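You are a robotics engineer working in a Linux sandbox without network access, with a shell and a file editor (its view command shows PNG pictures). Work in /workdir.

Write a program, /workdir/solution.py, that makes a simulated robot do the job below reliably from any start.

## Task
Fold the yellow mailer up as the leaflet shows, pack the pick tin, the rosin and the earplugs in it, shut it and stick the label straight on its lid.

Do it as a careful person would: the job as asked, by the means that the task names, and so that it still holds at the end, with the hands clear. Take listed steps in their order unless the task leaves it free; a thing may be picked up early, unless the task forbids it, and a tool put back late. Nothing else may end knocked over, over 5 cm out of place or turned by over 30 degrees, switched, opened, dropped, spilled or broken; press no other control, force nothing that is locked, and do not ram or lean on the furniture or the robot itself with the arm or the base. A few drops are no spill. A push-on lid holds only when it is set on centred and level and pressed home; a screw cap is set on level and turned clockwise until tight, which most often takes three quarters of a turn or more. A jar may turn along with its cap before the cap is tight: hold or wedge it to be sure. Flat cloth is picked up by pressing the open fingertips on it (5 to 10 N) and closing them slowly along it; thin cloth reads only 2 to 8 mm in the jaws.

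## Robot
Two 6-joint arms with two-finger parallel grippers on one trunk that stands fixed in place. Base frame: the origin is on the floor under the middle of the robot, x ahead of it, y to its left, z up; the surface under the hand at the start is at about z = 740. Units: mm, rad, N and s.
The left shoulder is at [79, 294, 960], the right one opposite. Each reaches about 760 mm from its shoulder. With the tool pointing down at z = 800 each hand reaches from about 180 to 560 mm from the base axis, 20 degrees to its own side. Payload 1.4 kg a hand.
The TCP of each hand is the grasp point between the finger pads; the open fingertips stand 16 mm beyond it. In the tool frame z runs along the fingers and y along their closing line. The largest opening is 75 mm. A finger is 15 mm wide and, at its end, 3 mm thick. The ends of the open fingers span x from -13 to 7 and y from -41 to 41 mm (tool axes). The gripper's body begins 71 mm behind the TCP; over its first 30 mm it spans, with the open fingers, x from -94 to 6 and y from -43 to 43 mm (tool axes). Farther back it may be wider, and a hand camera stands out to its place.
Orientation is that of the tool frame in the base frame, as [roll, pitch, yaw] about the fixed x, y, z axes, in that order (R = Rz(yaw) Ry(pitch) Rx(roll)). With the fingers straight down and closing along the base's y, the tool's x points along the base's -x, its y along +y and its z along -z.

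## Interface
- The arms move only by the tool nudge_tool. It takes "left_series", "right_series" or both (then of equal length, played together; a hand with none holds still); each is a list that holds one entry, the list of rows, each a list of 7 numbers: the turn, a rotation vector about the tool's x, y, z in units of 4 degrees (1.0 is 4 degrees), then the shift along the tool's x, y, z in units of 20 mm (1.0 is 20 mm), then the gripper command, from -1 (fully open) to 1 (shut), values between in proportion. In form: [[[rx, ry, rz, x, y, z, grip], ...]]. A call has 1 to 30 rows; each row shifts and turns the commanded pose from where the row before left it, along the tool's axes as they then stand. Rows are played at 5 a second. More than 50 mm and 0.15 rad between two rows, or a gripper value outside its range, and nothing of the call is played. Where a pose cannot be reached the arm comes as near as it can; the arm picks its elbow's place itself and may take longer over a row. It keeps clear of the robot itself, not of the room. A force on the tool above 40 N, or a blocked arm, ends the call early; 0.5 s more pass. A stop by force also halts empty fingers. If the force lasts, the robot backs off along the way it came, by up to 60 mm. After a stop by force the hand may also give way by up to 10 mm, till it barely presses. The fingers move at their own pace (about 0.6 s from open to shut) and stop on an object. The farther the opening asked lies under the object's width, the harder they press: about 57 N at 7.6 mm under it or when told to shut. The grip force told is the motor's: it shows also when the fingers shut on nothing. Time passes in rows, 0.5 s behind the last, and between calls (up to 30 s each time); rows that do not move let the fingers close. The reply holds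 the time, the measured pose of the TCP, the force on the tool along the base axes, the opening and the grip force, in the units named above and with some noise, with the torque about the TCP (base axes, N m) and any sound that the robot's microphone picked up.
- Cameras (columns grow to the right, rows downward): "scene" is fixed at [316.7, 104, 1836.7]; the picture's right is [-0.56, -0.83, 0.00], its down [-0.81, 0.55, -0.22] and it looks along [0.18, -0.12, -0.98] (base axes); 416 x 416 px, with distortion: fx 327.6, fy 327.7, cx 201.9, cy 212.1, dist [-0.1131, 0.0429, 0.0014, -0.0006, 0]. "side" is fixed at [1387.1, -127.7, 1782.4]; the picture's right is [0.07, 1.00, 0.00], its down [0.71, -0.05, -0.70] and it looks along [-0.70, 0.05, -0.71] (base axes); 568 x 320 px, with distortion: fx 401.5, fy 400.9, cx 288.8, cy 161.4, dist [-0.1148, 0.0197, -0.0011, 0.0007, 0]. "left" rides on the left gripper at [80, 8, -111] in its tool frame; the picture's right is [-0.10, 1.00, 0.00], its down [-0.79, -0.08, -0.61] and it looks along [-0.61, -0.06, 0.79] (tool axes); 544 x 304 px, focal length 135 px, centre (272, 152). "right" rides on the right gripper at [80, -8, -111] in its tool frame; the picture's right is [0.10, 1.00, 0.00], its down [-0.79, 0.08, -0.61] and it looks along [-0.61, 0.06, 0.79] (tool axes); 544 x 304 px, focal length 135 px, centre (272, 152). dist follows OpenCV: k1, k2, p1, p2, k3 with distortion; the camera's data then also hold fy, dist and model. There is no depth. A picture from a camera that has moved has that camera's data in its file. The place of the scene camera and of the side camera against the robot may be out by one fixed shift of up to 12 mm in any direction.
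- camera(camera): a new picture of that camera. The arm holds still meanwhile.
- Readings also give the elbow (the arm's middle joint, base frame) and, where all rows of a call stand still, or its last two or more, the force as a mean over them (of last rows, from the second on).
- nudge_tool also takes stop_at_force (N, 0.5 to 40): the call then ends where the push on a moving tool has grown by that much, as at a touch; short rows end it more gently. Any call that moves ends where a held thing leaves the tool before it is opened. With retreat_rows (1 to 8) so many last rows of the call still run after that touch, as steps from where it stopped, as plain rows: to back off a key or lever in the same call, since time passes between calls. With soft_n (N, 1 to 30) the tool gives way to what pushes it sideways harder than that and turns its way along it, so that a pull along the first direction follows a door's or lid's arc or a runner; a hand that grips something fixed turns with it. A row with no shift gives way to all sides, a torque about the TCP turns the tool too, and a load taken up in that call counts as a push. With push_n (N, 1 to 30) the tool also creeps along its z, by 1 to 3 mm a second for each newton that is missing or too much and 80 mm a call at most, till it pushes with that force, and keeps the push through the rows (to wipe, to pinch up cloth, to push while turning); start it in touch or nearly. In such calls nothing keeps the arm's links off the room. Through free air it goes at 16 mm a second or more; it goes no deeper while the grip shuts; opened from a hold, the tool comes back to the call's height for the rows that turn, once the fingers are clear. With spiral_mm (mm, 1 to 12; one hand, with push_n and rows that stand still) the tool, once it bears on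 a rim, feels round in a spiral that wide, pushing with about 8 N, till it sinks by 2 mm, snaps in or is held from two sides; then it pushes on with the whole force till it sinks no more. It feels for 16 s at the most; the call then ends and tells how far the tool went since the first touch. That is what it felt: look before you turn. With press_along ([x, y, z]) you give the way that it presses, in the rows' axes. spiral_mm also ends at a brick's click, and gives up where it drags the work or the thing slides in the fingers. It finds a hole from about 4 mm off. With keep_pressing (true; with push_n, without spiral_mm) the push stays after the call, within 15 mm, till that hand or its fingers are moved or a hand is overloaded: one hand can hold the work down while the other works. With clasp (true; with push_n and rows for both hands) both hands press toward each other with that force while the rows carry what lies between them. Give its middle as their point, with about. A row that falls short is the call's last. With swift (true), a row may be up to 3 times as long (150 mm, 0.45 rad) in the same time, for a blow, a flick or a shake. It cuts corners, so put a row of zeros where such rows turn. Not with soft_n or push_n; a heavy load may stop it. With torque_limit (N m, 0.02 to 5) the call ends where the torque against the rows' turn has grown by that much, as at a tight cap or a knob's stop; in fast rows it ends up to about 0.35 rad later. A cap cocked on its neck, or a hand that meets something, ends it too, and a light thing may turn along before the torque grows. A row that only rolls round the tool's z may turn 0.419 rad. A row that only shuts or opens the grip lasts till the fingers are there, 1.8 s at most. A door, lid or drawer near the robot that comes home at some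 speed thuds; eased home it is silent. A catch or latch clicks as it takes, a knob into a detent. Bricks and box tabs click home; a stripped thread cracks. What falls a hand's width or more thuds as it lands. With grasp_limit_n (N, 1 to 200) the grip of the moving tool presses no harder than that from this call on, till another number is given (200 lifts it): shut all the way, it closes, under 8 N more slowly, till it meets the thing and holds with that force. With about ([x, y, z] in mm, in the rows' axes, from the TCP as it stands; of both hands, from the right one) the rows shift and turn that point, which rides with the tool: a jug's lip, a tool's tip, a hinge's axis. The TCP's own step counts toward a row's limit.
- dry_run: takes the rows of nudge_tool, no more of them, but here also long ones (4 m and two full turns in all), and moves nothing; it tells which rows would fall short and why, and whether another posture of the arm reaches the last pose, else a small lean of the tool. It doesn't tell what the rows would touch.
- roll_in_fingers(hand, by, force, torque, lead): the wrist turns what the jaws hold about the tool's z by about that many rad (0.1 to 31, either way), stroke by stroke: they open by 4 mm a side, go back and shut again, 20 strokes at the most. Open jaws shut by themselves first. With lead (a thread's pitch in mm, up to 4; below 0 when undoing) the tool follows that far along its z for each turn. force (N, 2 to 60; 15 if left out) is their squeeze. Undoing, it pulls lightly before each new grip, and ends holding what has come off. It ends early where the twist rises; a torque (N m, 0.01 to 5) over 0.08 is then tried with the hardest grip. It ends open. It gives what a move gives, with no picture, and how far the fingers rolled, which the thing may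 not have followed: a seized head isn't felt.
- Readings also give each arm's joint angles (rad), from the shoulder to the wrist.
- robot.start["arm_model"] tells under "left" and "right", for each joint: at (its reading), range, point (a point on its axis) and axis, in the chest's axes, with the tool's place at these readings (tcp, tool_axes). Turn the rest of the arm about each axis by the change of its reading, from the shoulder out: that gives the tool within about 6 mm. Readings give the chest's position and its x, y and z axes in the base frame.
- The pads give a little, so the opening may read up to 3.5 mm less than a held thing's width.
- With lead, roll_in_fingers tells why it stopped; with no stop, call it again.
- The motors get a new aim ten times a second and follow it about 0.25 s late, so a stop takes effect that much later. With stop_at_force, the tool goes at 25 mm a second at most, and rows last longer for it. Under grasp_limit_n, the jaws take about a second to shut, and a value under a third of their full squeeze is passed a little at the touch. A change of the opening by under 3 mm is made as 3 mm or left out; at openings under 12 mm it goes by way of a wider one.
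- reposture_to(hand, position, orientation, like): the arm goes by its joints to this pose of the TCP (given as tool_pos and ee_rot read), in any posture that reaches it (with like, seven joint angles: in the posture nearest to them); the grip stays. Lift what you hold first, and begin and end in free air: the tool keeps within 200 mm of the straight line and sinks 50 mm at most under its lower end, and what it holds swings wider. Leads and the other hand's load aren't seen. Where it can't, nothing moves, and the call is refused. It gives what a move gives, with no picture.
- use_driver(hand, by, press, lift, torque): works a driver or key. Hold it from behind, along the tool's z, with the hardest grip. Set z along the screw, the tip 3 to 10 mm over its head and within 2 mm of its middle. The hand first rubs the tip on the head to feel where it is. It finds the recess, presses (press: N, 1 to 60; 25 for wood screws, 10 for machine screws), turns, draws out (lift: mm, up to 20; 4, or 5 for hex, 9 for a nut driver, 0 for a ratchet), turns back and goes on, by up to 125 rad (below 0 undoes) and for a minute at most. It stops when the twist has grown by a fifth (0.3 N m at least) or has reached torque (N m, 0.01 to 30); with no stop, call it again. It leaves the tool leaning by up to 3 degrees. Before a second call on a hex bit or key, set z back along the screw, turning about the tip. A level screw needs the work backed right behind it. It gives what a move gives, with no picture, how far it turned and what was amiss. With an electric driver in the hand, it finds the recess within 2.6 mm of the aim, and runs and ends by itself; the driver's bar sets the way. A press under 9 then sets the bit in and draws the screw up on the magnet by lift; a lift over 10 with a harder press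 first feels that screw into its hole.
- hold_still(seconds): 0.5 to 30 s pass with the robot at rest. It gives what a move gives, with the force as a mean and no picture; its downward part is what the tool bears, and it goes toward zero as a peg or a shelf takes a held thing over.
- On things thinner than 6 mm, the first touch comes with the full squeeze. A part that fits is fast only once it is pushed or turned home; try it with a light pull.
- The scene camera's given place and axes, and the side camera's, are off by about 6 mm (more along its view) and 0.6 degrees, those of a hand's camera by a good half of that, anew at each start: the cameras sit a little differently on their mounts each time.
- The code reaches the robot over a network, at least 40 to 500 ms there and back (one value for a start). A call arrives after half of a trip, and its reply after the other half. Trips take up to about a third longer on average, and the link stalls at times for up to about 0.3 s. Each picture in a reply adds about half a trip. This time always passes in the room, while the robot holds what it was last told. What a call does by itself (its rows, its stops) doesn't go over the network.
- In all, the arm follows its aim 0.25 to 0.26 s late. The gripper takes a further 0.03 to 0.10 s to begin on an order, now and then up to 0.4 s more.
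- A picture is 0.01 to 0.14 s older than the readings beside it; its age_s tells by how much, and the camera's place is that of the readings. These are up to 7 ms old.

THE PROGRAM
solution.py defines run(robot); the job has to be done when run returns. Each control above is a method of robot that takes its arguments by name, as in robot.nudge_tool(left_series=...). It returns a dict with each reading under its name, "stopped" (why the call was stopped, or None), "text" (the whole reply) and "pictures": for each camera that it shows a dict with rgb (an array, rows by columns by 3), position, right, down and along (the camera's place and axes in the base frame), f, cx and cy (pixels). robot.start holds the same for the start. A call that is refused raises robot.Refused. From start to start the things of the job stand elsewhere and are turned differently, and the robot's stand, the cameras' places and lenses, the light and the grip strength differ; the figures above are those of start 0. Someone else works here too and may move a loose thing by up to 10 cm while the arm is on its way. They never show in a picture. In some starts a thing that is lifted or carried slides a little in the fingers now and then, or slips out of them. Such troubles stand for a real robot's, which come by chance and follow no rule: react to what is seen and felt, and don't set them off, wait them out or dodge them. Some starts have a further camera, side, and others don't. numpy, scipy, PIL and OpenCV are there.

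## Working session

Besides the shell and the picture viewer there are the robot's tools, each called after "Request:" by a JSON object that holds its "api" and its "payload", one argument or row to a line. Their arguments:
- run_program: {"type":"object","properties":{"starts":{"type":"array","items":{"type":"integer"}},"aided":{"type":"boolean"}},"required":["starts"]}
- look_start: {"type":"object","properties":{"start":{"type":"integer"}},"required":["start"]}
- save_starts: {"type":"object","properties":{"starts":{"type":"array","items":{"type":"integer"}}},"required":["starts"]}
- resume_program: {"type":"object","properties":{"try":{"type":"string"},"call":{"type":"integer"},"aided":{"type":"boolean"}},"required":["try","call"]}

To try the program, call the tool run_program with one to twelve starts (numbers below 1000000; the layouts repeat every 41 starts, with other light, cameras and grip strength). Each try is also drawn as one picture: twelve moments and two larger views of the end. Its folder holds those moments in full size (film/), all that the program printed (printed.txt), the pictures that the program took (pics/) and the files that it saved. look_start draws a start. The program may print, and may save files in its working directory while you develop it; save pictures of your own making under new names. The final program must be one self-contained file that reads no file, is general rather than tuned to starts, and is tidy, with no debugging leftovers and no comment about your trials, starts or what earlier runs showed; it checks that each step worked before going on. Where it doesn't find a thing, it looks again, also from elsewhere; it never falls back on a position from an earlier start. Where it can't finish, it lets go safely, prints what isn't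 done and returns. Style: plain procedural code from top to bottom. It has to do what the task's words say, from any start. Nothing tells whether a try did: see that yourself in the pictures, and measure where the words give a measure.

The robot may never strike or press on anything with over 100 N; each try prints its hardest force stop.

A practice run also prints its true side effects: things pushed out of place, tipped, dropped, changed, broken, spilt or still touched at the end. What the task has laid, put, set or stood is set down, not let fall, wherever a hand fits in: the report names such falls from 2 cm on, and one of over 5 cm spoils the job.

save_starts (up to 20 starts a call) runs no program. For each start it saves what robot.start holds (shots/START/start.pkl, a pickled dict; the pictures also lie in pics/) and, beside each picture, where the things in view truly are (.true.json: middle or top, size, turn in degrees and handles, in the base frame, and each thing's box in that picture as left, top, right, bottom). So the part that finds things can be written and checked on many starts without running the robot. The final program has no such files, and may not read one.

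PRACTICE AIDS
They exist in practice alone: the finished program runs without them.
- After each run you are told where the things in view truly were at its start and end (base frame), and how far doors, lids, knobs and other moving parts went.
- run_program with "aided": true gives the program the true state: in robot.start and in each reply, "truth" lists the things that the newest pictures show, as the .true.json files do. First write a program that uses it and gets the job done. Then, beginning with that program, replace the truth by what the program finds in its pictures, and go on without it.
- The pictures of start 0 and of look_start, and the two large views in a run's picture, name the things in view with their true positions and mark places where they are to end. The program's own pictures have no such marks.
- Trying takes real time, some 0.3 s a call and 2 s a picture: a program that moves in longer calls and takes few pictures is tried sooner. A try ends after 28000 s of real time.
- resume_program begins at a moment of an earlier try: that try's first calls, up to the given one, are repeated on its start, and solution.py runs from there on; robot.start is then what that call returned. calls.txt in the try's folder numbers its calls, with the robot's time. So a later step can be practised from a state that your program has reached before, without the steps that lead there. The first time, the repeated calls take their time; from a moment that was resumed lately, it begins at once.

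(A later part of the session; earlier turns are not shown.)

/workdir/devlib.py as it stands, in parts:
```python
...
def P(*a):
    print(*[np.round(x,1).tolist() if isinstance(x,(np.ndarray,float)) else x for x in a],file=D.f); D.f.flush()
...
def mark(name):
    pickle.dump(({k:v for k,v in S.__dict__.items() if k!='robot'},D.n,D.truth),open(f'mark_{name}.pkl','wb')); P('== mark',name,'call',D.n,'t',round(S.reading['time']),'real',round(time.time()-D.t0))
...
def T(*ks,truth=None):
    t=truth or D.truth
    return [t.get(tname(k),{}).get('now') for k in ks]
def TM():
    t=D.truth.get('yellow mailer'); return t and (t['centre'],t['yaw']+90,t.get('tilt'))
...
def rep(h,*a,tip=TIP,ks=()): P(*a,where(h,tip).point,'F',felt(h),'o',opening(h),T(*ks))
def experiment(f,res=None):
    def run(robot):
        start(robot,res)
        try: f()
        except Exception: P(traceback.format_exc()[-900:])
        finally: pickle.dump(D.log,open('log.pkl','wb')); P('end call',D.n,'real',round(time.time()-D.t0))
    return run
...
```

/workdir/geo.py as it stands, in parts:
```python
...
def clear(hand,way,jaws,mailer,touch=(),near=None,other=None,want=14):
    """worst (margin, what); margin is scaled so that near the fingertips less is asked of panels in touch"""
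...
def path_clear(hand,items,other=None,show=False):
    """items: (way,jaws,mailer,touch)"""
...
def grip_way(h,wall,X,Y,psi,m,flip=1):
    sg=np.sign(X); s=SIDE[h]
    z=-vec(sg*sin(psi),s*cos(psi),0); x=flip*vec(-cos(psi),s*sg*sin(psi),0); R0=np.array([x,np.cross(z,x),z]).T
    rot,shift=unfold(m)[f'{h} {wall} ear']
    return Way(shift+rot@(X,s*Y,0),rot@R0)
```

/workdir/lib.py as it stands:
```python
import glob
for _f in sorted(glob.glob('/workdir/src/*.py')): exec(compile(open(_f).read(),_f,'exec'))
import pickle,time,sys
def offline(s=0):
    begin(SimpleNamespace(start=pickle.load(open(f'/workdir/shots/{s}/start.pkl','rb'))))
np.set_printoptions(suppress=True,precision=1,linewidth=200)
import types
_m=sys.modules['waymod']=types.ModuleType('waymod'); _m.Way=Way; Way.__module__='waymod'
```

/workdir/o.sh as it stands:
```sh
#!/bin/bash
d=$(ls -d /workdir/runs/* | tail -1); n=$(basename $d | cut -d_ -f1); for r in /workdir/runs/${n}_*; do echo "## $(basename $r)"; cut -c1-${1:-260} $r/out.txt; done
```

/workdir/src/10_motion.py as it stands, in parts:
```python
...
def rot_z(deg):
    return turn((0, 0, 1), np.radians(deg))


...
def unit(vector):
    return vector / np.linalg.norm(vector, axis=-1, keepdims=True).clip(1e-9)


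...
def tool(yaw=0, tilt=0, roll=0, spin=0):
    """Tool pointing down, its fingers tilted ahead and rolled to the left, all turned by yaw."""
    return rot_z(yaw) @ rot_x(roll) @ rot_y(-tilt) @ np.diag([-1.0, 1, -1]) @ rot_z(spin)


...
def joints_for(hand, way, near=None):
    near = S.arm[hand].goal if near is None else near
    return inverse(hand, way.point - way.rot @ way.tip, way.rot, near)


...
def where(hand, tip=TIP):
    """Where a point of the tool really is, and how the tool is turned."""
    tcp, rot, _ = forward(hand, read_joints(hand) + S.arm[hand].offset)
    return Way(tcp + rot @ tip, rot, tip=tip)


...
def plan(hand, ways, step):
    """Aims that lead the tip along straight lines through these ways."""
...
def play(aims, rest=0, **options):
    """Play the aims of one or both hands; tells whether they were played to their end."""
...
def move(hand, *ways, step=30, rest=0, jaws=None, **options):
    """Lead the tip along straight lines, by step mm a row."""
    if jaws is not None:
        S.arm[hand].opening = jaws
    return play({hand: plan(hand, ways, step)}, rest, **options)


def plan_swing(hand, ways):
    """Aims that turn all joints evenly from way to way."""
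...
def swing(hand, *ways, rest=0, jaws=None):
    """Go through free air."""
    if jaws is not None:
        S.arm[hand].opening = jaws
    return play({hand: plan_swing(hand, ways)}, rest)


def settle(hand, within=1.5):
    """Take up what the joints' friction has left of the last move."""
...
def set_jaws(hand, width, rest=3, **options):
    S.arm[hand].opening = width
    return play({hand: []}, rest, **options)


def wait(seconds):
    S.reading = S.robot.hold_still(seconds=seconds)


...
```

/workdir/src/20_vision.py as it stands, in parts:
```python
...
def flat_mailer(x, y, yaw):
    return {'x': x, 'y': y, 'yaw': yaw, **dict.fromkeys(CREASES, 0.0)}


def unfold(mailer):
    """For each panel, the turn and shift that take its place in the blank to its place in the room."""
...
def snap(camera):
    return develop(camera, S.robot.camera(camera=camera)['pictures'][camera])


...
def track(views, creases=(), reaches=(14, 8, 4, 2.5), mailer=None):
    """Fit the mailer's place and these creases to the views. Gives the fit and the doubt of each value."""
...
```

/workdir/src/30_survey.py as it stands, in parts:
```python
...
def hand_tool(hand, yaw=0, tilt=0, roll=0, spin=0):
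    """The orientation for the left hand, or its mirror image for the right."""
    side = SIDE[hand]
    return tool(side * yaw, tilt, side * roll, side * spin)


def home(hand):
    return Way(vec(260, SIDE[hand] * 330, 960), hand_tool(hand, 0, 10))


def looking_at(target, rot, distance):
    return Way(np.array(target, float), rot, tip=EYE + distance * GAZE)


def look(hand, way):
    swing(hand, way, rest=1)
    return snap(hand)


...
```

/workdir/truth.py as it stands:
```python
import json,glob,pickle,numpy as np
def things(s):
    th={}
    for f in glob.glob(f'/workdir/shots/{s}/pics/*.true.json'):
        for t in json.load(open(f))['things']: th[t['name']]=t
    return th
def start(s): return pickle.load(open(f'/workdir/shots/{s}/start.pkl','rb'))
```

```bash
cd /workdir && cat > t.py <<'E'
from geo import *
offline(12)
print(list(range(-30,11,4)))
for X,Y,psi in ((114,125,22),):
  for a,xm,ym,yaw in ((155,400,0,0),(155,450,0,0),(155,500,0,0),(155,450,0,10),(155,450,0,-10),(155,450,-40,0),(155,450,60,0),(140,430,0,0),(120,410,0,0),(105,400,0,0)):
    row=[]
    for e in range(-30,11,4):
        m={**flat_mailer(xm,ym,yaw),'back':a,'left back ear':e}
        w=grip_way('left','back',X,Y,psi,m)
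        c,q=clear('left',w,3,m,('left back ear','back','left wing'))
        row.append('   .          ' if q is None else f'{c[0]:3.0f}{c[1][:1]}{np.degrees(q[3]):4.0f}{np.degrees(q[5]):5.0f} ')
    print(f'{a:3d} {xm} {ym:3d} {yaw:3d}',''.join(row))
print(list(range(20,71,5)))
for psi in (12,17,22):
  for xm,yaw in((320,0),(345,0),(380,0),(345,10),(380,10),(380,20)):
    row=[]
    for e in range(20,71,5):
        m={**flat_mailer(xm,0,yaw),'left back ear':e}
        c,q=clear('left',grip_way('left','back',114,125,psi,m),18,m,('left back ear','back','left wing'))
        row.append('   .          ' if q is None else f'{c[0]:3.0f}{c[1][:1]}{np.degrees(q[3]):4.0f}{np.degrees(q[5]):5.0f} ')
    print(psi,xm,f'{yaw:2d}',''.join(row))
E
time python3 t.py
```

```text
[-30, -26, -22, -18, -14, -10, -6, -2, 2, 6, 10]
155 400   0   0    .             .             .             .            4f -52 -113   5f -65 -106   4r -79  -98    .             .             .             .          
155 450   0   0    .             .             .             .            4f -41 -115   5f -53 -107   4r -66  -99  -2r -80  -90    .             .             .          
155 500   0   0    .             .             .             .            4f -31 -116   5f -42 -108   4r -55 -100  -2r -68  -91  -9r -82  -82    .             .          
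155 450   0  10    .            6f -37 -113   5f -47 -109   4f -57 -104   4f -68  -98   5f -80  -92    .             .             .             .             .          
155 450   0 -10    .             .             .             .             .             .             .           -2r -46 -110  -9r -66  -95 -20r -86  -80    .          
155 450 -40   0    .             .             .            4f -40 -111   4f -50 -105   5f -62  -99   4r -74  -92  -2r -85  -84    .             .             .          
155 450  60   0    .             .             .             .             .             .             .           -2r -59 -107  -9r -79  -93    .             .          
140 430   0   0    .             .             .             .            4f -15 -113   5f -27 -106   4f -41  -97   4f -56  -88   3c -71  -79  -6c -85  -70    .          
120 410   0   0    .             .             .             .            4f  19 -113   5f   8 -105   4f  -6  -96   4f -20  -86   4f -35  -76   3c -50  -67  -3c -64  -58 
105 400   0   0    .             .             .             .            4f  45 -114   5f  33 -105   4f  20  -96   4f   6  -86   4f  -9  -75   4f -23  -66   5c -36  -57 
[20, 25, 30, 35, 40, 45, 50, 55, 60, 65, 70]
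12 320  0 -44r  69  -24  -3r  63  -17   3f  59  -12   5f  56   -8   8f  55   -4  10f  54   -1  12f  54    2  12f  55    5  12f  56    8  12f  58   10  12f  60   13 
12 345  0 -44r  79  -24  -3r  71  -18   3f  66  -13   5f  63   -8   8f  62   -5  10f  61   -1  12f  61    2  12f  62    4  12f  63    7  12f  65   10  12f  68   12 
12 380  0    .             .             .            5f  83   -9   8f  79   -5  10f  77   -2  12f  77    1  12f  78    4  12j  81    6    .             .          
12 345 10 -44r  42   -8  -3r  40   -3   3f  39    0   5f  39    3   8f  40    6  10f  41    8  12f  43   11  12f  45   13  12f  47   16  12f  50   18  12f  54   20 
12 380 10 -44r  51   -7  -3r  48   -3   3f  47    0   5f  47    3   8f  48    6  10f  49    8  12f  51   10  12f  53   13  12f  56   15  12f  59   17  12f  63   19 
12 380 20 -44r  13   13  -3r  16   14   3f  19   15   5f  22   16   8f  26   17  10f  29   19  12f  32   20  12f  36   22  12f  40   24  12f  44   26  12f  48   28 
17 320  0    .          -12r  79  -25   3f  73  -19   5f  70  -14   7f  67   -9  10f  66   -5  12f  66   -2  13f  66    2  13f  67    5  13f  68    8  13f  71   11 
17 345  0    .             .            3f  86  -19   5f  80  -14   7f  77  -10  10f  75   -6  12f  75   -2  13f  75    1  13f  76    4  13f  78    7  11j  82   10 
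17 380  0    .             .             .             .             .             .             .             .             .             .             .          
17 345 10 -52r  62  -19 -12r  57  -13   3f  54   -8   5f  52   -3   7f  52    0  10f  52    4  12f  53    7  13f  55    9  13f  57   12  13f  60   15  13f  63   18 
17 380 10 -52r  73  -19 -12r  67  -13   3f  64   -8   5f  62   -4   7f  62   -0  10f  62    3  12f  63    6  13f  65    9  13f  67   11  13f  71   14  13f  75   17 
17 380 20 -52r  34    0 -12r  33    4   3f  34    6   5f  36    9   7f  38   11  10f  40   14  12f  43   16  13f  46   18  13f  49   20  13f  53   23  13f  57   25 
22 320  0    .             .             .            4f  85  -19   7f  82  -14   9f  79  -10  12f  78   -5  13f  78   -2  13f  79    2  13f  81    5   9j  83    9 
22 345  0    .             .             .             .             .             .             .             .             .             .             .          
22 380  0    .             .             .             .             .             .             .             .             .             .             .          
22 345 10 -61r  80  -29 -24r  73  -21  -4r  69  -15   4f  66  -10   7f  65   -5   9f  64   -1  12f  65    2  13f  66    6  13f  67    9  13f  70   12  13f  73   15 
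22 380 10    .             .           -4r  84  -15   4f  80  -10   7f  78   -6   9f  77   -2  12f  78    2  13f  80    5   9j  83    8    .             .          
22 380 20 -61r  54  -12 -24r  51   -6  -4r  49   -2   4f  49    2   7f  50    5   9f  51    8  12f  53   11  13f  56   14  13f  59   17  13f  62   19  13f  66   22 
real	0m4.342s
user	0m4.442s
sys	0m0.034s
```

```bash
cd /workdir && cat runs/022_start12/solution.py | head -40; cat runs/022_start22/out.txt | cut -c1-200 | head -20; cat > t.py <<'E'
from truth import *
for s in range(40):
    t=things(s); m=t['yellow mailer']; f=lambda n:(t[n]['centre'][0],t[n]['centre'][1],t[n]['yaw']) if n in t else None
    g=lambda v:'      -       ' if v is None else '%4d %4d %4d'%v
    print('%2d'%s,'%4d %4d %4d'%(m['centre'][0],m['centre'][1],(m['yaw']+270)%360-180),'|',*[g(f(n))+' |' for n in('pick tin','rosin','earplugs','label')],'side' in start(s)['pictures'])
E
python3 t.py
```

```text
exec(open('/workdir/devlib.py').read())
def exp():
    survey(); P(S.mailer['x'],S.mailer['y'],S.mailer['yaw'],TM(),[S.arm[h].offset*100 for h in HANDS]); mark('cal')
    h='left'
    for jaws in (0,):
      for ang in ((0,0,0,0),(0,20,0,0),(0,40,0,0),(0,-20,0,0),(0,-35,0,0),(0,0,-20,0),(0,0,-45,0),(0,0,-65,0),(0,0,-40,90),(0,0,-60,90),(0,0,-30,-70)):
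        R=tool(*ang); p=spot(45,130,3)
        try:
            w=Way(p,R); swing(h,w._replace(point=p+40*UP),jaws=jaws); move(h,w._replace(point=p+10*UP),step=15); move(h,w._replace(force=-5*UP),step=4,rest=2)
        except GiveUp as e: P(ang,e); continue
        v=snap(h); f=fit_camera(v,S.mailer); w0=where(h,vec(0,0,0))
        t=f[0]+f[1]@v.axes.T@(w0.point-v.place) if f else w0.point*np.nan
        P(ang,'down in tool',np.round(-w0.rot[2],2).tolist(),'support model',w0.point[2]-743,'seen',t[2]-743,felt(h))
        move(h,w._replace(point=p+40*UP),step=15)
run=experiment(exp)
399.5 -85.1 1.7 ([402.0, -88.0, 741.0], 1.0, 0) [array([-2.3,  0.6,  1.1,  2.1, -3.7, -1.5]), array([ 0.9, -0.2,  1. , -1. ,  0.6, -0.3])]
== mark cal call 36 t 71 real 56
(0, 0, 0, 0) down in tool [-0.01, -0.01, 1.0] support model 12.4 seen 14.9 [-1.5, 1.2, 6.7]
(0, 20, 0, 0) down in tool [0.32, -0.01, 0.95] support model 14.2 seen 15.6 [-0.4, 0.4, 7.8]
(0, 40, 0, 0) down in tool [0.64, -0.02, 0.77] support model 14.1 seen 14.6 [-3.2, 1.2, 11.7]
(0, -20, 0, 0) the left hand cannot reach [441.  46. 783.]
(0, -35, 0, 0) the left hand cannot reach [441.  46. 783.]
(0, 0, -20, 0) down in tool [-0.01, 0.33, 0.94] support model 12.3 seen 15.0 [-0.8, 0.2, 3.7]
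(0, 0, -45, 0) down in tool [-0.02, 0.7, 0.72] support model 8.4 seen 11.2 [-2.5, 1.0, 5.3]
(0, 0, -65, 0) down in tool [0.0, 0.9, 0.44] support model 4.0 seen -8.4 [-0.6, 1.0, 4.0]
(0, 0, -40, 90) down in tool [0.63, 0.01, 0.77] support model 12.3 seen 14.7 [-1.1, 1.5, 6.8]
(0, 0, -60, 90) down in tool [0.86, 0.01, 0.52] support model 17.0 seen 20.2 [-3.4, -2.0, 13.6]
(0, 0, -30, -70) down in tool [-0.45, 0.15, 0.88] support model 13.0 seen 16.4 [-0.9, 1.8, 5.8]
end call 81 real 123
 0  432  -45   16 |  311  261  -69 |  543  288 -124 |  421  304  -96 |  408 -421  -97 | True
 1  391  -91  -27 |  278  279  -72 |  478  334   64 |  366  343 -103 |  369 -373 -102 | True
 2  447  -15    0 |  381  338  -90 |  581  301 -140 |  485  328  -77 |  425 -364  -97 | True
 3  464 -165  -22 |  383  191  -86 |  593  224   21 |  485  150  -80 |  455 -516 -103 | True
 4  441  -37   33 |  345  313  -84 |  521  333  -46 |  428  282  -91 |  386 -393  -70 | True
 5  372  -95   -7 |  273  215  -95 |  497  245  -30 |  360  230  -86 |  372 -469  -77 | True
 6  343  -87   35 |  266  276  -85 |  497  275  150 |  374  256  -91 |  332 -441 -117 | True
 7  446 -189  -19 |  300  225  -89 |  549  254  -38 |  435  194 -109 |  423 -525  -83 | True
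 8  459 -125  -25 |  366  216  -76 |  574  251   81 |  483  216  -92 |  480 -531  -72 | True
 9  342 -113   17 |  254  283 -121 |  495  343   67 |  362  280  -96 |  329 -460  -79 | True
10  307 -142  -22 |  220  281  -74 |  422  276  -66 |  327  264  -73 |  334 -427  -56 | True
11  324 -109  -17 |  279  236  -55 |  473  308   14 |  389  202 -101 |  360 -515  -63 | True
12  334    1    1 |  260  361 -108 |  469  374  -80 |  374  350  -97 |  342 -362 -102 | True
13  320 -131   37 |  266  226  -62 |  485  317   12 |  359  244  -84 |  359 -462  -92 | True
14  416 -164  -21 |  300  264  -82 |  525  276 -165 |  428  204  -85 |  398 -473  -92 | True
15  368   55  -38 |  287  335 -101 |  507  436  -21 |  379  386  -89 |  384 -346 -105 | True
16  380 -100  -33 |  282  254 -104 |  507  278   97 |  373  177 -109 |  385 -474 -119 | True
17  404    3  -47 |  322  296  -94 |  532  328   37 |  414  283  -89 |  381 -405  -88 | True
18  419  -24  -17 |  315  361  -82 |  547  400    3 |  433  296  -71 |  412 -400 -101 | True
19  372   39  -27 |  282  346  -72 |  502  444  179 |  382  408  -92 |  358 -331  -78 | True
20  363    9  -34 |  259  351 -101 |  498  370 -112 |  363  283 -104 |  341 -376  -74 | True
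21  444  -87  -25 |  351  246  -75 |  576  243 -173 |  465  221  -82 |  427 -486 -101 | True
22  402  -88    1 |  314  307 -103 |  522  300   20 |  409  286  -73 |  388 -455  -80 | True
23  445  -24    4 |  335  290 -108 |  523  324 -167 |  422  288  -84 |  390 -451  -91 | True
24  339   45  -23 |  237  294 -113 |  444  402   95 |  330  354  -91 |  315 -372  -68 | True
25  334   12   18 |  254  331  -79 |  505  393  156 |  370  334 -104 |  342 -406  -87 | True
26  444  -20  -33 |  369  296  -77 |  569  385  156 |  475  286  -92 |  461 -295 -118 | True
27  366   29  -33 |  256  348  -77 |  508  395  146 |  356  322  -69 |  378 -368  -75 | True
28  280 -114   15 |  229  240 -109 |  438  288  136 |  322  224  -96 |  332 -512 -109 | True
29  435  -36   32 |  360  282  -84 |  583  354  171 |  489  252  -54 |  440 -427  -94 | True
30  381    3  -24 |  319  281  -91 |  517  338  151 |  411  356  -78 |  389 -394  -94 | True
31  329 -120    8 |  275  208  -70 |  511  293   64 |  383  241 -108 |  386 -479  -55 | True
32  342  -82   28 |  216  249  -85 |  444  221 -106 |  340  195  -91 |  314 -480  -79 | True
33  409  -47  -10 |  346  303 -104 |  543  272 -123 |  427  269  -90 |  420 -455 -105 | True
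34  425  -89   27 |  311  277  -93 |  557  346 -112 |  407  289  -83 |  381 -390  -69 | True
35  311 -190   24 |  197  212 -103 |  437  150  160 |  334  168  -64 |  287 -540  -64 | True
36  426  -60  -22 |  324  255  -91 |  552  249  105 |  422  252 -101 |  391 -503  -99 | True
37  301  -33  -10 |  218  243  -98 |  449  275 -176 |  328  312 -103 |  304 -417  -76 | True
38  322  -46  -12 |  252  276 -114 |  502  336 -148 |  364  301  -84 |  386 -433 -122 | True
39  319  -11   50 |  232  358 -104 |  437  302 -132 |  315  333  -89 |  312 -380  -94 | True
```

```bash
cd /workdir && cat > src/40_fold.py <<'E'


# ---------------------------------------------------------------- holding and creasing

def spot(x, y, z=0):
    """The place in the room of a point in the mailer's frame."""
    return vec(S.mailer['x'], S.mailer['y'], TABLE) + rot_z(S.mailer['yaw']) @ (x, y, z)


def facing(hand, *angles, **named):
    """A hand's orientation in the mailer's frame."""
    return rot_z(S.mailer['yaw']) @ hand_tool(hand, *angles, **named)


def lowest_corner(rot, y=0):
    """The corner of the fingertips that touches first from above."""
    return TIP + (-5 * np.clip(rot[2, 0] / 0.1, -1, 1), y, 0)


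def together(ways, step=30, rest=0):
    return play({hand: plan(hand, ways[hand], step) for hand in ways}, rest)


def press(ways, force, jaws):
    """Come down on the card with these hands and keep pressing on it."""
    for hand, way in ways.items():
        S.arm[hand].opening, S.arm[hand].pressing = jaws, way
    play({hand: plan_swing(hand, [way._replace(point=way.point + 90 * UP)]) for hand, way in ways.items()})
    together({hand: [way._replace(point=way.point + 10 * UP)] for hand, way in ways.items()}, step=20)
    together({hand: [way._replace(force=-3 * UP), way._replace(force=-force * UP)] for hand, way in ways.items()},
             step=4, rest=1)


def hold(hand, point, rot, force=18, jaws=SHUT):
    press({hand: Way(point, rot, tip=lowest_corner(rot))}, force, jaws)


def let_go(*hands, rise=90):
    ways = {hand: S.arm[hand].pressing for hand in hands}
    ways = {hand: way._replace(point=where(hand, way.tip).point * (1, 1, 0) + way.point * UP)
            for hand, way in ways.items()}
    together({hand: [way] for hand, way in ways.items()}, rest=1)
    together({hand: [way._replace(point=way.point + up * UP) for up in (10, rise)] for hand, way in ways.items()})


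def slide_blank(x, y, yaw):
    """Slide the flat blank under the fingertips of both hands."""
    start, end = vec(*(S.mailer[name] for name in ('x', 'y', 'yaw'))), vec(x, y, yaw)
    points = {hand: rot_z(-(start[2] + yaw) / 2) @ (0, SIDE[hand] * 115, CARD) for hand in HANDS}
    rots = {hand: hand_tool(hand, 0, 0, -10) for hand in HANDS}
    press({hand: Way(spot(*points[hand]), rots[hand]) for hand in HANDS}, 7, SHUT)
    ways = {hand: [] for hand in HANDS}
    for share in np.linspace(0, 1, 2 + int(np.linalg.norm((end - start) * (1, 1, 2)) / 8))[1:]:
        S.mailer.update(zip(('x', 'y', 'yaw'), start + share * (end - start)))
        for hand in HANDS:
            point = spot(*points[hand])
            ways[hand].append(Way(point, rots[hand], 2.5 * unit(point - S.arm[hand].pressing.point) - 7 * UP))
            S.arm[hand].pressing = Way(point, rots[hand])
    together(ways, rest=1)
    let_go(*HANDS)


def on_arc(name, x, y, angle):
    """With a crease at this angle: a point of its panel, the way out from the crease and the way it folds."""
    rot, shift = unfold({**S.mailer, name: angle})[name]
    return shift + rot @ (x, y, 0), rot @ (*PANELS[name].outward, 0), rot[:, 2]


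def pry(hand, name, x, y, rot, tip, jaws, to, push=9, bend=1.3):
    """Raise a panel by the friction of a finger's pad, which pushes on its edge toward the crease."""
    edge, out, _ = on_arc(name, x, y, 0)
    edge = edge - CARD / 2 * UP
    swing(hand, Way(edge + 10 * out + 90 * UP, rot, tip=tip), jaws=jaws)
    move(hand, Way(edge + 10 * out + 8 * UP, rot, tip=tip), step=20)
    move(hand, Way(edge + 10 * out, rot, -3 * UP, tip), Way(edge, rot, -3 * UP - 3 * out, tip),
         Way(edge, rot, -2 * UP - push * out, tip), step=3)
    ways = []
    for angle in np.arange(4, to + 1, 4):
        point, along, normal = on_arc(name, x, y, angle)
        force = bend * normal - np.interp(angle, (to - 15, to), (push, 3)) * along
        ways.append(Way(point - CARD / 2 * normal, rot, force, tip))
    move(hand, *ways, step=10)
    move(hand, Way(point + 15 * out, rot, tip=tip), Way(point + 40 * out + 20 * UP, rot, tip=tip), step=15)


def ear_grip(mailer):
    """The left hand's grip on the left back ear."""
    rot, shift = unfold(mailer)['left back ear']
    return Way(shift + rot @ (108, 124, 0), rot @ rot_z(-23) @ tool(roll=-90))
E
cat > solution.py <<'E'
exec(open('/workdir/devlib.py').read())
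def exp():
    h='left'; ks=('back','lid','tuck','left back ear','left wing')
    slide_blank(350,0,13)
    swing('right',home('right'))
    v=look('left',looking_at(spot(60,60),facing('left',-20,10,-20),280)); S.mailer,_=track([v]); P(S.mailer['x'],S.mailer['y'],S.mailer['yaw'],TM())
    swing('left',home('left'))
    hold('right',spot(15,0,3),facing('right',-70,35),20,75); rep('right','held')
    v=look('left',looking_at(spot(60,80),facing('left',-20,10,-20),260)); S.mailer,_=track([v]); P(S.mailer['x'],S.mailer['y'],S.mailer['yaw'],TM())
    mark('held')
    R=facing(h,0,0,-8,0); pry(h,'left back ear',95,155,R,lowest_corner(R,37.5),75,56)
    v=look('left',looking_at(spot(90,120),facing('left',-20,10,-20),220)); S.mailer,d=track([v],['left back ear'],mailer={**S.mailer,'left back ear':20}); P(S.mailer['x'],S.mailer['y'],S.mailer['yaw'],S.mailer['left back ear'],d,TM(),T(*ks))
    mark('ear')
    g=ear_grip({**S.mailer,'left back ear':42}); back=-unit(g.rot[:,2]*(1,1,0))
    swing(h,g._replace(point=g.point+50*back+40*UP),jaws=26); move(h,g._replace(point=g.point+48*back),step=15); move(h,g,step=6); settle(h); snap(h); rep(h,'at',g.point,ks=ks)
    set_jaws(h,0,rest=6); snap(h); rep(h,'shut',S.reading['left_grip_force'],ks=ks)
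    let_go('right'); swing('right',home('right'))
    mark('pinch')
    m0=dict(S.mailer)
    def st(a0,a1,x=None):
        W=[]
        for a in np.linspace(a0,a1,int(abs(a1-a0)/4)+1)[1:]:
            S.mailer.update({'back':a,'left back ear':np.interp(a,(0,30,60,90,120,155),(42,38,27,8,-10,-17)),'x':np.interp(a,(60,140),(m0['x'],440))})
            W.append(ear_grip(S.mailer)._replace(force=-4*UP))
        move(h,*W,step=10,rest=1); return W[-1]
    for a in range(0,150,26):
        w=st(a,a+26); snap('side'); rep(h,a+26,w.point,ks=ks); P('   ',TM(),np.array(S.reading['left_wrist_torque'])*10)
    snap(h); wait(12); snap('side'); rep(h,'held',ks=ks)
    w=st(156,90); snap('side'); rep(h,'back',ks=ks); P(TM())
    set_jaws(h,20,rest=3); move(h,w._replace(point=w.point-60*w.rot[:,2],force=vec(0,0,0)),step=15); snap(h); snap('side'); rep(h,'off',ks=ks); P(TM())
    mark('back')
run=experiment(exp,('022_start12','cal'))
E
cat > t.py <<'E'
from geo import *
offline(12)
S.mailer=flat_mailer(350,0,13); m={**S.mailer,'left back ear':42}
print(ear_grip(m).rot*10,grip_way('left','back',108,124,23,m).rot*10)
it=[]
for a in np.linspace(0,156,14):
    m={**S.mailer,'back':a,'left back ear':np.interp(a,(0,30,60,90,120,155),(42,38,27,8,-10,-17)),'x':np.interp(a,(60,140),(350,440))}
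    it.append((ear_grip(m),3,m,('left back ear','back')))
path_clear('left',it,show=True)
E
python3 t.py
```

```text
[[-9.6 -1.5 -2.3]
 [ 0.8  6.5 -7.5]
 [ 2.6 -7.4 -6.2]] [[-9.6 -1.5 -2.3]
 [ 0.8  6.5 -7.5]
 [ 2.6 -7.4 -6.2]]
0 (5.0, 'f-/left back ear') [ 4. 66. 70. 59. 40. -1.]
1 (5.0, 'f+/left back ear') [ 4. 54. 88. 41. 42. -0.]
2 (5.0, 'f+/left back ear') [  5.  43. 104.  24.  44.   0.]
3 (5.0, 'f+/left back ear') [  6.  35. 117.   8.  45.  -1.]
4 (2.8, 'f+/left wing') [  6.  29. 129.  -8.  45.  -5.]
5 (-1.9, 'f+/left wing') [  7.  26. 139. -23.  44. -10.]
6 (-2.6, 'f+/left wing') [  6.  28. 142. -33.  40. -19.]
7 (-2.7, 'f+/left wing') [  6.  30. 142. -38.  36. -31.]
8 (-3.1, 'f+/left wing') [  5.  31. 142. -39.  33. -45.]
9 (-4.0, 'f-/left wing') [  6.  32. 141. -36.  32. -61.]
10 (-2.1, 'f-/left wing') [  7.  32. 140. -32.  33. -77.]
11 (-2.6, 'f-/left wing') [  8.  34. 143. -43.  37. -84.]
12 (-2.8, 'f-/left wing') [ 10.  38. 146. -55.  42. -91.]
13 (-3.0, 'f-/left wing') [ 12.  45. 150. -71.  47. -98.]
```

Request:
{"api": "resume_program", "payload": {
  "try": "022_start12",
  "call": 38,
  "aided": true
}}

```text
start 12: the program ran to its end; ended at 128 s after 22 calls; force stops 0; side effects: merch mailer is still touched; picture: runs/030_start12/film.png
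truly, at the start (base frame, mm): yellow mailer middle [334.0, 1.0, 741.0], turned -89.0 degrees; pick tin middle [260.0, 361.0, 748.0], turned -108.0 degrees; yellow mailer inside top [338.0, 1.0, 743.0], turned -89.0 degrees; rosin middle [469.0, 374.0, 748.0], turned -80.0 degrees; earplugs middle [374.0, 350.0, 748.0], turned -97.0 degrees; label middle [342.0, -362.0, 815.0], turned -102.0 degrees; yellow mailer left inner wall middle [330.0, 221.0, 741.0], turned to 0.0 degrees (shut 90.0, open 0.0); yellow mailer left wall top middle [330.0, 181.0, 741.0], turned to 0.0 degrees (shut 90.0, open 0.0); yellow mailer front wall middle [238.0, -1.0, 741.0], turned to 0.0 degrees (shut 90.0, open 0.0); yellow mailer right front ear middle [241.0, -128.0, 741.0], turned to -0.0 degrees (shut 90.0, open 0.0); yellow mailer left outer wall middle [331.0, 141.0, 741.0], turned to -0.0 degrees (shut 90.0, open 0.0); yellow mailer right outer wall middle [336.0, -140.0, 741.0], turned to -0.0 degrees (shut 90.0, open 0.0); yellow mailer left back ear middle [426.0, 129.0, 741.0], turned to 0.0 degrees (shut 90.0, open 0.0); yellow mailer right wall top middle [337.0, -180.0, 741.0], turned to 0.0 degrees (shut 90.0, open 0.0); yellow mailer back wall middle [430.0, 2.0, 741.0], turned to -0.0 degrees (shut 90.0, open 0.0); yellow mailer left front ear middle [237.0, 125.0, 741.0], turned to -0.0 degrees (shut 90.0, open 0.0)
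truly, at the end (base frame, mm): yellow mailer middle [337.0, 2.0, 741.0], turned -84.0 degrees; pick tin middle [260.0, 361.0, 748.0], turned -108.0 degrees; yellow mailer inside top [341.0, 2.0, 743.0], turned -84.0 degrees; rosin middle [469.0, 374.0, 748.0], turned -80.0 degrees; earplugs middle [374.0, 350.0, 748.0], turned -97.0 degrees; label middle [342.0, -362.0, 815.0], turned -102.0 degrees; yellow mailer left wall top middle [318.0, 182.0, 742.0], turned to 0.0 degrees (shut 90.0, open 0.0); yellow mailer left outer wall middle [322.0, 142.0, 742.0], turned to 0.0 degrees (shut 90.0, open 0.0); yellow mailer left back ear middle [418.0, 136.0, 749.0], turned to 17.5 degrees (shut 90.0, open 0.0); yellow mailer left inner wall middle [314.0, 221.0, 742.0], turned to 0.0 degrees (shut 90.0, open 0.0); yellow mailer back wall middle [433.0, 12.0, 741.0], turned to 0.0 degrees (shut 90.0, open 0.0); yellow mailer front wall middle [242.0, -8.0, 742.0], turned to 0.0 degrees (shut 90.0, open 0.0); yellow mailer right outer wall middle [352.0, -138.0, 742.0], turned to 0.0 degrees (shut 90.0, open 0.0); yellow mailer left front ear middle [230.0, 118.0, 742.0], turned to 0.0 degrees (shut 90.0, open 0.0); yellow mailer right back ear middle [444.0, -114.0, 742.0], turned to 0.0 degrees (shut 90.0, open 0.0); yellow mailer right front ear middle [256.0, -133.0, 742.0], turned to 0.0 degrees (shut 90.0, open 0.0)
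truly, parts that move: yellow mailer left inner wall turns from 90 (shut) to 0 (open) degrees: 0 at the start, 0 to 0 on the way, 0 at the end; yellow mailer left wall top turns from 90 (shut) to 0 (open) degrees: 0 at the start, 0 to 0 on the way, 0 at the end; yellow mailer front wall turns from 90 (shut) to 0 (open) degrees: 0 at the start, 0 to 0 on the way, 0 at the end; yellow mailer right front ear turns from 90 (shut) to 0 (open) degrees: -0 at the start, -0 to -0 on the way, 0 at the end; yellow mailer left outer wall turns from 90 (shut) to 0 (open) degrees: -0 at the start, -0 to -0 on the way, 0 at the end; yellow mailer right outer wall turns from 90 (shut) to 0 (open) degrees: -0 at the start, -0 to -0 on the way, 0 at the end; yellow mailer left back ear turns from 90 (shut) to 0 (open) degrees: 0 at the start, 0 to 17.5 on the way, 17.5 at the end; yellow mailer right wall top turns from 90 (shut) to 0 (open) degrees: 0 at the start, 0 to 0 on the way, 0 at the end
```

```bash
cd /workdir && ./o.sh; python3 mont.py - : o
```

```text
## 030_start12
344.3 -0.9 5.1 ([337.0, 2.0, 741.0], 6.0, 0)
held [348.4, -5.1, 741.0] F [-2.8, -2.5, 25.4] o 74.7 []
343.8 -1.5 5.1 ([337.0, 2.0, 741.0], 6.0, 0)
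== mark held call 53 t 112 real 47
346.4 -0.4 5.4 15.7 {'x': np.float64(0.14974270198849607), 'y': np.float64(0.19339412785102056), 'yaw': np.float64(0.06201356293125927), 'left back ear': np.float64(0.9366866899288162)} ([337.0, 2.0, 741.0], 6.0, 0) [0.0, 0.0, None, 17.5, 0.0]
== mark ear call 60 t 127 real 77
Traceback (most recent call last):
  File "<string>", line 48, in run
  File "solution.py", line 15, in exp
    swing(h,g._replace(point=g.point+50*back+40*UP),jaws=26); move(h,g._replace(point=g.point+48*back),step=15); move(h,g,step=6); settle(h); snap(h); rep(h,'at',g.point,ks=ks)
    ~~~~~^^^^^^^^^^^^^^^^^^^^^^^^^^^^^^^^^^^^^^^^^^^^^^^^^^^
  File "/workdir/src/10_motion.py", line 250, in swing
    return play({hand: plan_swing(hand, ways)}, rest)
                       ~~~~~~~~~~^^^^^^^^^^^^
  File "/workdir/src/10_motion.py", line 240, in plan_swing
    raise GiveUp(f'the {hand} hand cannot reach {np.round(way.point)}')
<run_path>.GiveUp: the left hand cannot reach [463. 173. 798.]

end call 60 real 77
```

View /workdir/v/m.png

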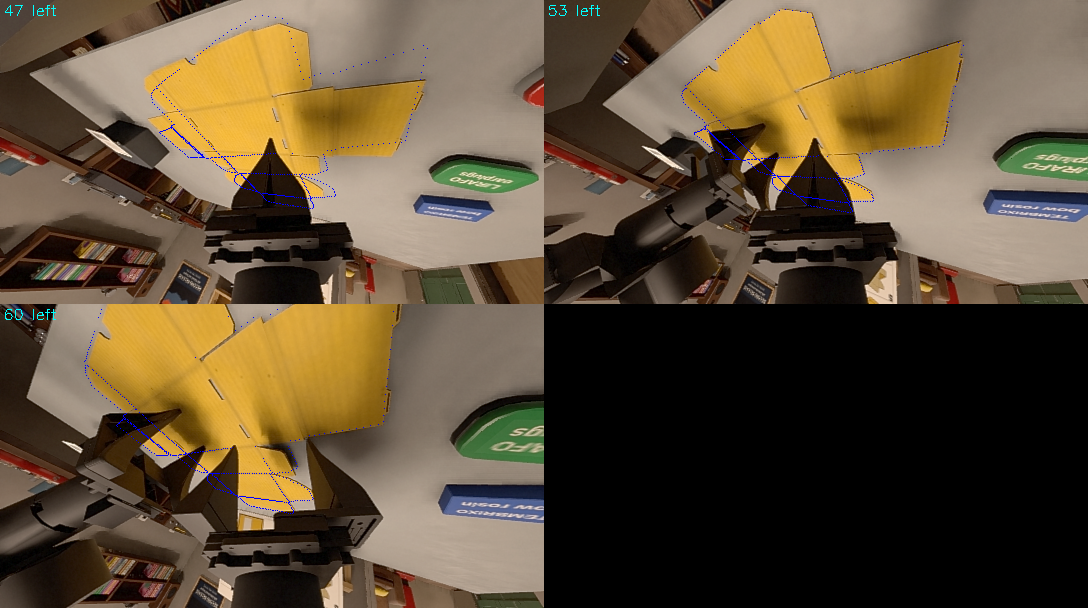

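```bash
cd /workdir && python3 - <<'E'
s=open('src/40_fold.py').read()
s=s.replace('''    together(ways, rest=1)
    let_go(*HANDS)
''','''    together(ways, rest=1)
    for _ in range(4):
        miss = {hand: (spot(*points[hand]) - where(hand).point) * (1, 1, 0) for hand in HANDS}
        if max(map(np.linalg.norm, miss.values())) < 3:
            break
        ways = {hand: [ways[hand][-1]._replace(point=ways[hand][-1].point + miss[hand])] for hand in HANDS}
        together(ways, step=6, rest=1)
    let_go(*HANDS)
''')
open('src/40_fold.py','w').write(s)
E
```

```text
(no output)
```

Request:
{"api": "resume_program", "payload": {
  "try": "022_start12",
  "call": 38,
  "aided": true
}}

```text
start 12: the program ran to its end; ended at 134 s after 26 calls; force stops 0; side effects: merch mailer is still touched; picture: runs/031_start12/film.png
truly, at the start (base frame, mm): yellow mailer middle [334.0, 1.0, 741.0], turned -89.0 degrees; pick tin middle [260.0, 361.0, 748.0], turned -108.0 degrees; yellow mailer inside top [338.0, 1.0, 743.0], turned -89.0 degrees; rosin middle [469.0, 374.0, 748.0], turned -80.0 degrees; earplugs middle [374.0, 350.0, 748.0], turned -97.0 degrees; label middle [342.0, -362.0, 815.0], turned -102.0 degrees; yellow mailer left inner wall middle [330.0, 221.0, 741.0], turned to 0.0 degrees (shut 90.0, open 0.0); yellow mailer left wall top middle [330.0, 181.0, 741.0], turned to 0.0 degrees (shut 90.0, open 0.0); yellow mailer front wall middle [238.0, -1.0, 741.0], turned to 0.0 degrees (shut 90.0, open 0.0); yellow mailer right front ear middle [241.0, -128.0, 741.0], turned to -0.0 degrees (shut 90.0, open 0.0); yellow mailer left outer wall middle [331.0, 141.0, 741.0], turned to -0.0 degrees (shut 90.0, open 0.0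); yellow mailer right outer wall middle [336.0, -140.0, 741.0], turned to -0.0 degrees (shut 90.0, open 0.0); yellow mailer left back ear middle [426.0, 129.0, 741.0], turned to 0.0 degrees (shut 90.0, open 0.0); yellow mailer right wall top middle [337.0, -180.0, 741.0], turned to 0.0 degrees (shut 90.0, open 0.0); yellow mailer back wall middle [430.0, 2.0, 741.0], turned to -0.0 degrees (shut 90.0, open 0.0); yellow mailer left front ear middle [237.0, 125.0, 741.0], turned to -0.0 degrees (shut 90.0, open 0.0)
truly, at the end (base frame, mm): yellow mailer middle [344.0, 5.0, 741.0], turned -79.0 degrees; pick tin middle [260.0, 361.0, 748.0], turned -108.0 degrees; yellow mailer inside top [348.0, 5.0, 743.0], turned -79.0 degrees; rosin middle [469.0, 374.0, 748.0], turned -80.0 degrees; earplugs middle [374.0, 350.0, 748.0], turned -97.0 degrees; label middle [342.0, -362.0, 815.0], turned -102.0 degrees; yellow mailer left wall top middle [308.0, 182.0, 742.0], turned to 0.0 degrees (shut 90.0, open 0.0); yellow mailer left outer wall middle [316.0, 142.0, 742.0], turned to 0.0 degrees (shut 90.0, open 0.0); yellow mailer left back ear middle [412.0, 146.0, 750.0], turned to 18.2 degrees (shut 90.0, open 0.0); yellow mailer left inner wall middle [300.0, 221.0, 742.0], turned to -0.0 degrees (shut 90.0, open 0.0); yellow mailer back wall middle [439.0, 24.0, 741.0], turned to 0.0 degrees (shut 90.0, open 0.0); yellow mailer front wall middle [251.0, -14.0, 742.0], turned to 0.0 degrees (shut 90.0, open 0.0); yellow mailer right outer wall middle [372.0, -133.0, 742.0], turned to 0.0 degrees (shut 90.0, open 0.0); yellow mailer left front ear middle [226.0, 110.0, 742.0], turned to 0.0 degrees (shut 90.0, open 0.0); yellow mailer right back ear middle [462.0,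 -100.0, 742.0], turned to 0.0 degrees (shut 90.0, open 0.0); yellow mailer right front ear middle [277.0, -138.0, 742.0], turned to 0.0 degrees (shut 90.0, open 0.0)
truly, parts that move: yellow mailer left inner wall turns from 90 (shut) to 0 (open) degrees: 0 at the start, 0 to 0 on the way, -0 at the end; yellow mailer left wall top turns from 90 (shut) to 0 (open) degrees: 0 at the start, 0 to 0 on the way, 0 at the end; yellow mailer front wall turns from 90 (shut) to 0 (open) degrees: 0 at the start, 0 to 0 on the way, 0 at the end; yellow mailer right front ear turns from 90 (shut) to 0 (open) degrees: -0 at the start, -0 to -0 on the way, 0 at the end; yellow mailer left outer wall turns from 90 (shut) to 0 (open) degrees: -0 at the start, -0 to -0 on the way, 0 at the end; yellow mailer right outer wall turns from 90 (shut) to 0 (open) degrees: -0 at the start, -0 to -0 on the way, 0 at the end; yellow mailer left back ear turns from 90 (shut) to 0 (open) degrees: 0 at the start, 0 to 18.2 on the way, 18.2 at the end; yellow mailer right wall top turns from 90 (shut) to 0 (open) degrees: 0 at the start, 0 to 0.1 on the way, 0.1 at the end
```

```bash
cd /workdir && ./o.sh | grep -v '^ *[~^F]'; cat > t.py <<'E'
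from geo import *
def load(run,name):
    offline(12); st=pickle.load(open(glob.glob(f'runs/{run}*')[0]+f'/mark_{name}.pkl','rb'))[0]; S.__dict__.update(st)
load('031','ear')
print(S.arm['left'].offset*57,S.mailer['yaw'])
for e in (42,50):
  g=ear_grip({**S.mailer,'left back ear':e}); back=-unit(g.rot[:,2]*(1,1,0))
  for d,u in((0,0),(20,0),(35,0),(48,0),(35,20),(50,40)):
    q=joints_for('left',g._replace(point=g.point+d*back+u*UP)); print(e,d,u,None if q is None else np.degrees(q-S.arm['left'].offset))
E
python3 t.py
```

```text
## 031_start12
351.4 1.0 10.5 ([344.0, 5.0, 742.0], 12.0, 0)
held [357.5, -1.8, 743.0] F [-3.1, -1.6, 26.1] o 74.7 []
352.5 2.0 10.7 ([344.0, 5.0, 741.0], 12.0, 0)
== mark held call 57 t 118 real 61
354.3 2.4 10.9 16.1 {'x': np.float64(0.1541458096132145), 'y': np.float64(0.19220368878711025), 'yaw': np.float64(0.06147542792747798), 'left back ear': np.float64(0.9142625663652902)} ([344.0, 5.0, 741.0], 11.0, 0) [0.0, 0.0, None, 18.2, 0.0]
== mark ear call 64 t 133 real 92
Traceback (most recent call last):
<run_path>.GiveUp: the left hand cannot reach [454. 186. 798.]

end call 64 real 92
[ 0.2 -0.2  0.7 -3.7 -1.6 -1.6] 10.91276970595865
42 0 0 [ 3.7 70.7 61.2 69.5 42.  -2.4]
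42 20 0 [ 1.4 73.2 56.2 74.6 42.8 -5.8]
42 35 0 [-0.3 75.3 51.9 78.6 43.4 -8.2]
42 48 0 [ -1.8  77.5  47.5  82.3  44.  -10.2]
42 35 20 [-0.3 72.6 52.5 80.6 43.4 -8.2]
42 50 40 None
50 0 0 [ 5.8 68.8 60.6 69.8 48.8  3.7]
50 20 0 [ 3.5 71.3 55.6 74.3 49.5  0.7]
50 35 0 [ 1.8 73.5 51.2 77.9 50.  -1.4]
50 48 0 [ 0.4 75.7 46.8 81.4 50.5 -3.2]
50 35 20 [ 1.8 71.1 51.4 80.2 50.  -1.4]
50 50 40 None
```

```bash
cd /workdir && cat >> geo.py <<'E'
def load(run,name,s=12):
    offline(s); st=pickle.load(open(glob.glob(f'/workdir/runs/{run}*')[0]+f'/mark_{name}.pkl','rb'))[0]; S.__dict__.update(st)
E
cat > solution.py <<'E'
exec(open('/workdir/devlib.py').read())
def exp():
    h='left'; ks=('back','lid','tuck','left back ear','left wing')
    g=ear_grip({**S.mailer,'left back ear':42}); back=-unit(g.rot[:,2]*(1,1,0))
    swing(h,g._replace(point=g.point+35*back+35*UP),jaws=26); move(h,g._replace(point=g.point+38*back),step=15); move(h,g,step=6); settle(h); snap(h); rep(h,'at',g.point,ks=ks)
    set_jaws(h,0,rest=6); snap(h); rep(h,'shut',S.reading['left_grip_force'],ks=ks)
    let_go('right'); swing('right',home('right'))
    mark('pinch')
    m0=dict(S.mailer)
    def st(a0,a1,x=None):
        W=[]
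        for a in np.linspace(a0,a1,int(abs(a1-a0)/4)+1)[1:]:
            S.mailer.update({'back':a,'left back ear':np.interp(a,(0,30,60,90,120,155),(42,38,27,8,-10,-17)),'x':np.interp(a,(60,140),(m0['x'],440))})
            W.append(ear_grip(S.mailer)._replace(force=-4*UP))
        move(h,*W,step=10,rest=1); return W[-1]
    for a in range(0,150,26):
        w=st(a,a+26); snap('side'); rep(h,a+26,w.point,ks=ks); P('   ',TM(),np.array(S.reading['left_wrist_torque'])*10)
    snap(h); wait(12); snap('side'); rep(h,'held',ks=ks)
    w=st(156,90); snap('side'); rep(h,'back',ks=ks); P(TM())
    set_jaws(h,20,rest=3); move(h,w._replace(point=w.point-60*w.rot[:,2],force=vec(0,0,0)),step=15); snap(h); snap('side'); rep(h,'off',ks=ks); P(TM())
    mark('back')
run=experiment(exp,('031','ear'))
E
```

```text
(no output)
```

Request:
{"api": "resume_program", "payload": {
  "try": "031_start12",
  "call": 64,
  "aided": true
}}

```text
start 12: the program ran to its end; ended at 189 s after 31 calls; force stops 0; side effects: none; picture: runs/032_start12/film.png
truly, at the start (base frame, mm): yellow mailer middle [334.0, 1.0, 741.0], turned -89.0 degrees; pick tin middle [260.0, 361.0, 748.0], turned -108.0 degrees; yellow mailer inside top [338.0, 1.0, 743.0], turned -89.0 degrees; rosin middle [469.0, 374.0, 748.0], turned -80.0 degrees; earplugs middle [374.0, 350.0, 748.0], turned -97.0 degrees; label middle [342.0, -362.0, 815.0], turned -102.0 degrees; yellow mailer left inner wall middle [330.0, 221.0, 741.0], turned to 0.0 degrees (shut 90.0, open 0.0); yellow mailer left wall top middle [330.0, 181.0, 741.0], turned to 0.0 degrees (shut 90.0, open 0.0); yellow mailer front wall middle [238.0, -1.0, 741.0], turned to 0.0 degrees (shut 90.0, open 0.0); yellow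 mailer right front ear middle [241.0, -128.0, 741.0], turned to -0.0 degrees (shut 90.0, open 0.0); yellow mailer left outer wall middle [331.0, 141.0, 741.0], turned to -0.0 degrees (shut 90.0, open 0.0); yellow mailer right outer wall middle [336.0, -140.0, 741.0], turned to -0.0 degrees (shut 90.0, open 0.0); yellow mailer left back ear middle [426.0, 129.0, 741.0], turned to 0.0 degrees (shut 90.0, open 0.0); yellow mailer right wall top middle [337.0, -180.0, 741.0], turned to 0.0 degrees (shut 90.0, open 0.0); yellow mailer back wall middle [430.0, 2.0, 741.0], turned to -0.0 degrees (shut 90.0, open 0.0); yellow mailer left front ear middle [237.0, 125.0, 741.0], turned to -0.0 degrees (shut 90.0, open 0.0)
truly, at the end (base frame, mm): yellow mailer middle [392.0, -4.0, 741.0], turned -69.0 degrees; pick tin middle [260.0, 361.0, 748.0], turned -108.0 degrees; yellow mailer inside top [396.0, -3.0, 743.0], turned -69.0 degrees; rosin middle [469.0, 374.0, 748.0], turned -80.0 degrees; earplugs middle [374.0, 350.0, 748.0], turned -97.0 degrees; label middle [342.0, -362.0, 815.0], turned -102.0 degrees; yellow mailer left back ear middle [406.0, 136.0, 777.0], turned to -0.1 degrees (shut 90.0, open 0.0); yellow mailer left lid wing middle [424.0, 135.0, 871.0], turned to -12.6 degrees (shut 90.0, open 0.0); yellow mailer left wall top middle [328.0, 165.0, 742.0], turned to 0.0 degrees (shut 90.0, open 0.0); yellow mailer left inner wall middle [314.0, 203.0, 742.0], turned to -0.0 degrees (shut 90.0, open 0.0); yellow mailer left outer wall middle [342.0, 128.0, 742.0], turned to 0.0 degrees (shut 90.0, open 0.0); yellow mailer left front ear middle [259.0, 81.0, 742.0], turned to 1.1 degrees (shut 90.0, open 0.0); yellow mailer back wall middle [451.0,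 18.0, 778.0], turned to 83.9 degrees (shut 90.0, open 0.0); yellow mailer lid middle [460.0, 22.0, 872.0], turned to 0.3 degrees (shut 90.0, open 0.0); label feeder middle [379.0, -370.0, 777.0], turned -102.0 degrees; yellow mailer tuck flap middle [469.0, 25.0, 963.0], turned to 0.0 degrees (shut 90.0, open 0.0)
truly, parts that move: yellow mailer left inner wall turns from 90 (shut) to 0 (open) degrees: 0 at the start, 0 to 0 on the way, -0 at the end; yellow mailer left wall top turns from 90 (shut) to 0 (open) degrees: 0 at the start, 0 to 0 on the way, 0 at the end; yellow mailer front wall turns from 90 (shut) to 0 (open) degrees: 0 at the start, 0 to 3.3 on the way, 0.7 at the end; yellow mailer right front ear turns from 90 (shut) to 0 (open) degrees: -0 at the start, -0 to -0 on the way, 0 at the end; yellow mailer left outer wall turns from 90 (shut) to 0 (open) degrees: -0 at the start, -0.1 to 1.7 on the way, 0 at the end; yellow mailer right outer wall turns from 90 (shut) to 0 (open) degrees: -0 at the start, -0 to -0 on the way, 0 at the end; yellow mailer left back ear turns from 90 (shut) to 0 (open) degrees: 0 at the start, -13.6 to 41.9 on the way, -0.1 at the end; yellow mailer right wall top turns from 90 (shut) to 0 (open) degrees: 0 at the start, 0 to 0.1 on the way, 0.1 at the end
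```

```bash
cd /workdir && ./o.sh | grep -v '^ *[~^F]'; python3 mont.py - :
```

```text
## 032_start12
at [438.0, 138.5, 757.6] [437.4, 139.1, 757.0] F [4.0, 0.5, -1.9] o 26.6 [0.0, -0.0, None, 27.0, 0.0]
shut 56.7 [437.2, 137.8, 758.0] F [2.8, 0.8, -0.1] o 2.0 [-0.0, 0.0, None, 41.8, 0.0]
== mark pinch call 74 t 152 real 127
26 [426.5, 137.3, 776.4] [419.7, 138.7, 772.8] F [3.4, 1.9, 1.5] o 2.1 [22.3, -0.0, None, 39.1, 0.0]
    ([340.0, 4.0, 741.0], 13.0, 0) [-2.5, 3.2, 0.6]
52 [409.7, 136.1, 787.5] [401.0, 137.3, 783.6] F [3.2, 1.0, 3.0] o 2.1 [47.8, -0.1, None, 30.6, 0.0]
    ([338.0, 5.0, 741.0], 12.0, 0) [-2.6, 2.6, 1.0]
78 [412.0, 135.2, 790.8] [391.6, 133.2, 785.9] F [-1.4, 1.1, 6.9] o 2.1 [70.7, -0.1, None, 16.9, -0.4]
    ([336.0, 1.0, 743.0], 10.0, 1) [-1.1, 3.6, -0.4]
104 [424.4, 133.1, 789.1] [406.7, 127.5, 786.3] F [-1.3, -1.0, 4.0] o 2.1 [97.5, -0.3, None, 10.3, -6.0]
    ([348.0, 5.0, 742.0], 0.0, 0) [-7.1, 2.1, 0.0]
130 [436.7, 129.6, 782.2] [411.7, 117.7, 780.2] F [-0.5, 1.2, 3.1] o 2.0 [123.9, 0.0, None, -6.4, -21.6]
    ([376.0, -7.0, 742.0], 4.0, 0) [-9.8, 1.3, -4.2]
156 [433.5, 126.4, 767.8] [408.2, 112.2, 775.7] F [-3.3, 3.9, 14.9] o 2.9 [142.8, 2.7, None, -10.1, -23.4]
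    ([388.0, -12.0, 745.0], 4.0, 3) [-4.7, 13.3, -5.0]
held [408.7, 112.9, 773.9] F [-3.4, 4.9, 14.8] o 3.0 [144.4, 2.7, None, -13.6, -26.0]
back [411.9, 133.9, 787.9] F [1.1, -0.6, 0.6] o 2.0 [89.4, 0.3, None, -2.6, -18.2]
([391.0, -3.0, 742.0], 21.0, 0)
off [399.5, 188.4, 814.5] F [-0.8, -1.6, -0.2] o 20.0 [83.9, 0.3, None, -0.1, -12.6]
([392.0, -4.0, 741.0], 21.0, 0)
== mark back call 95 t 189 real 220
end call 95 real 220
```

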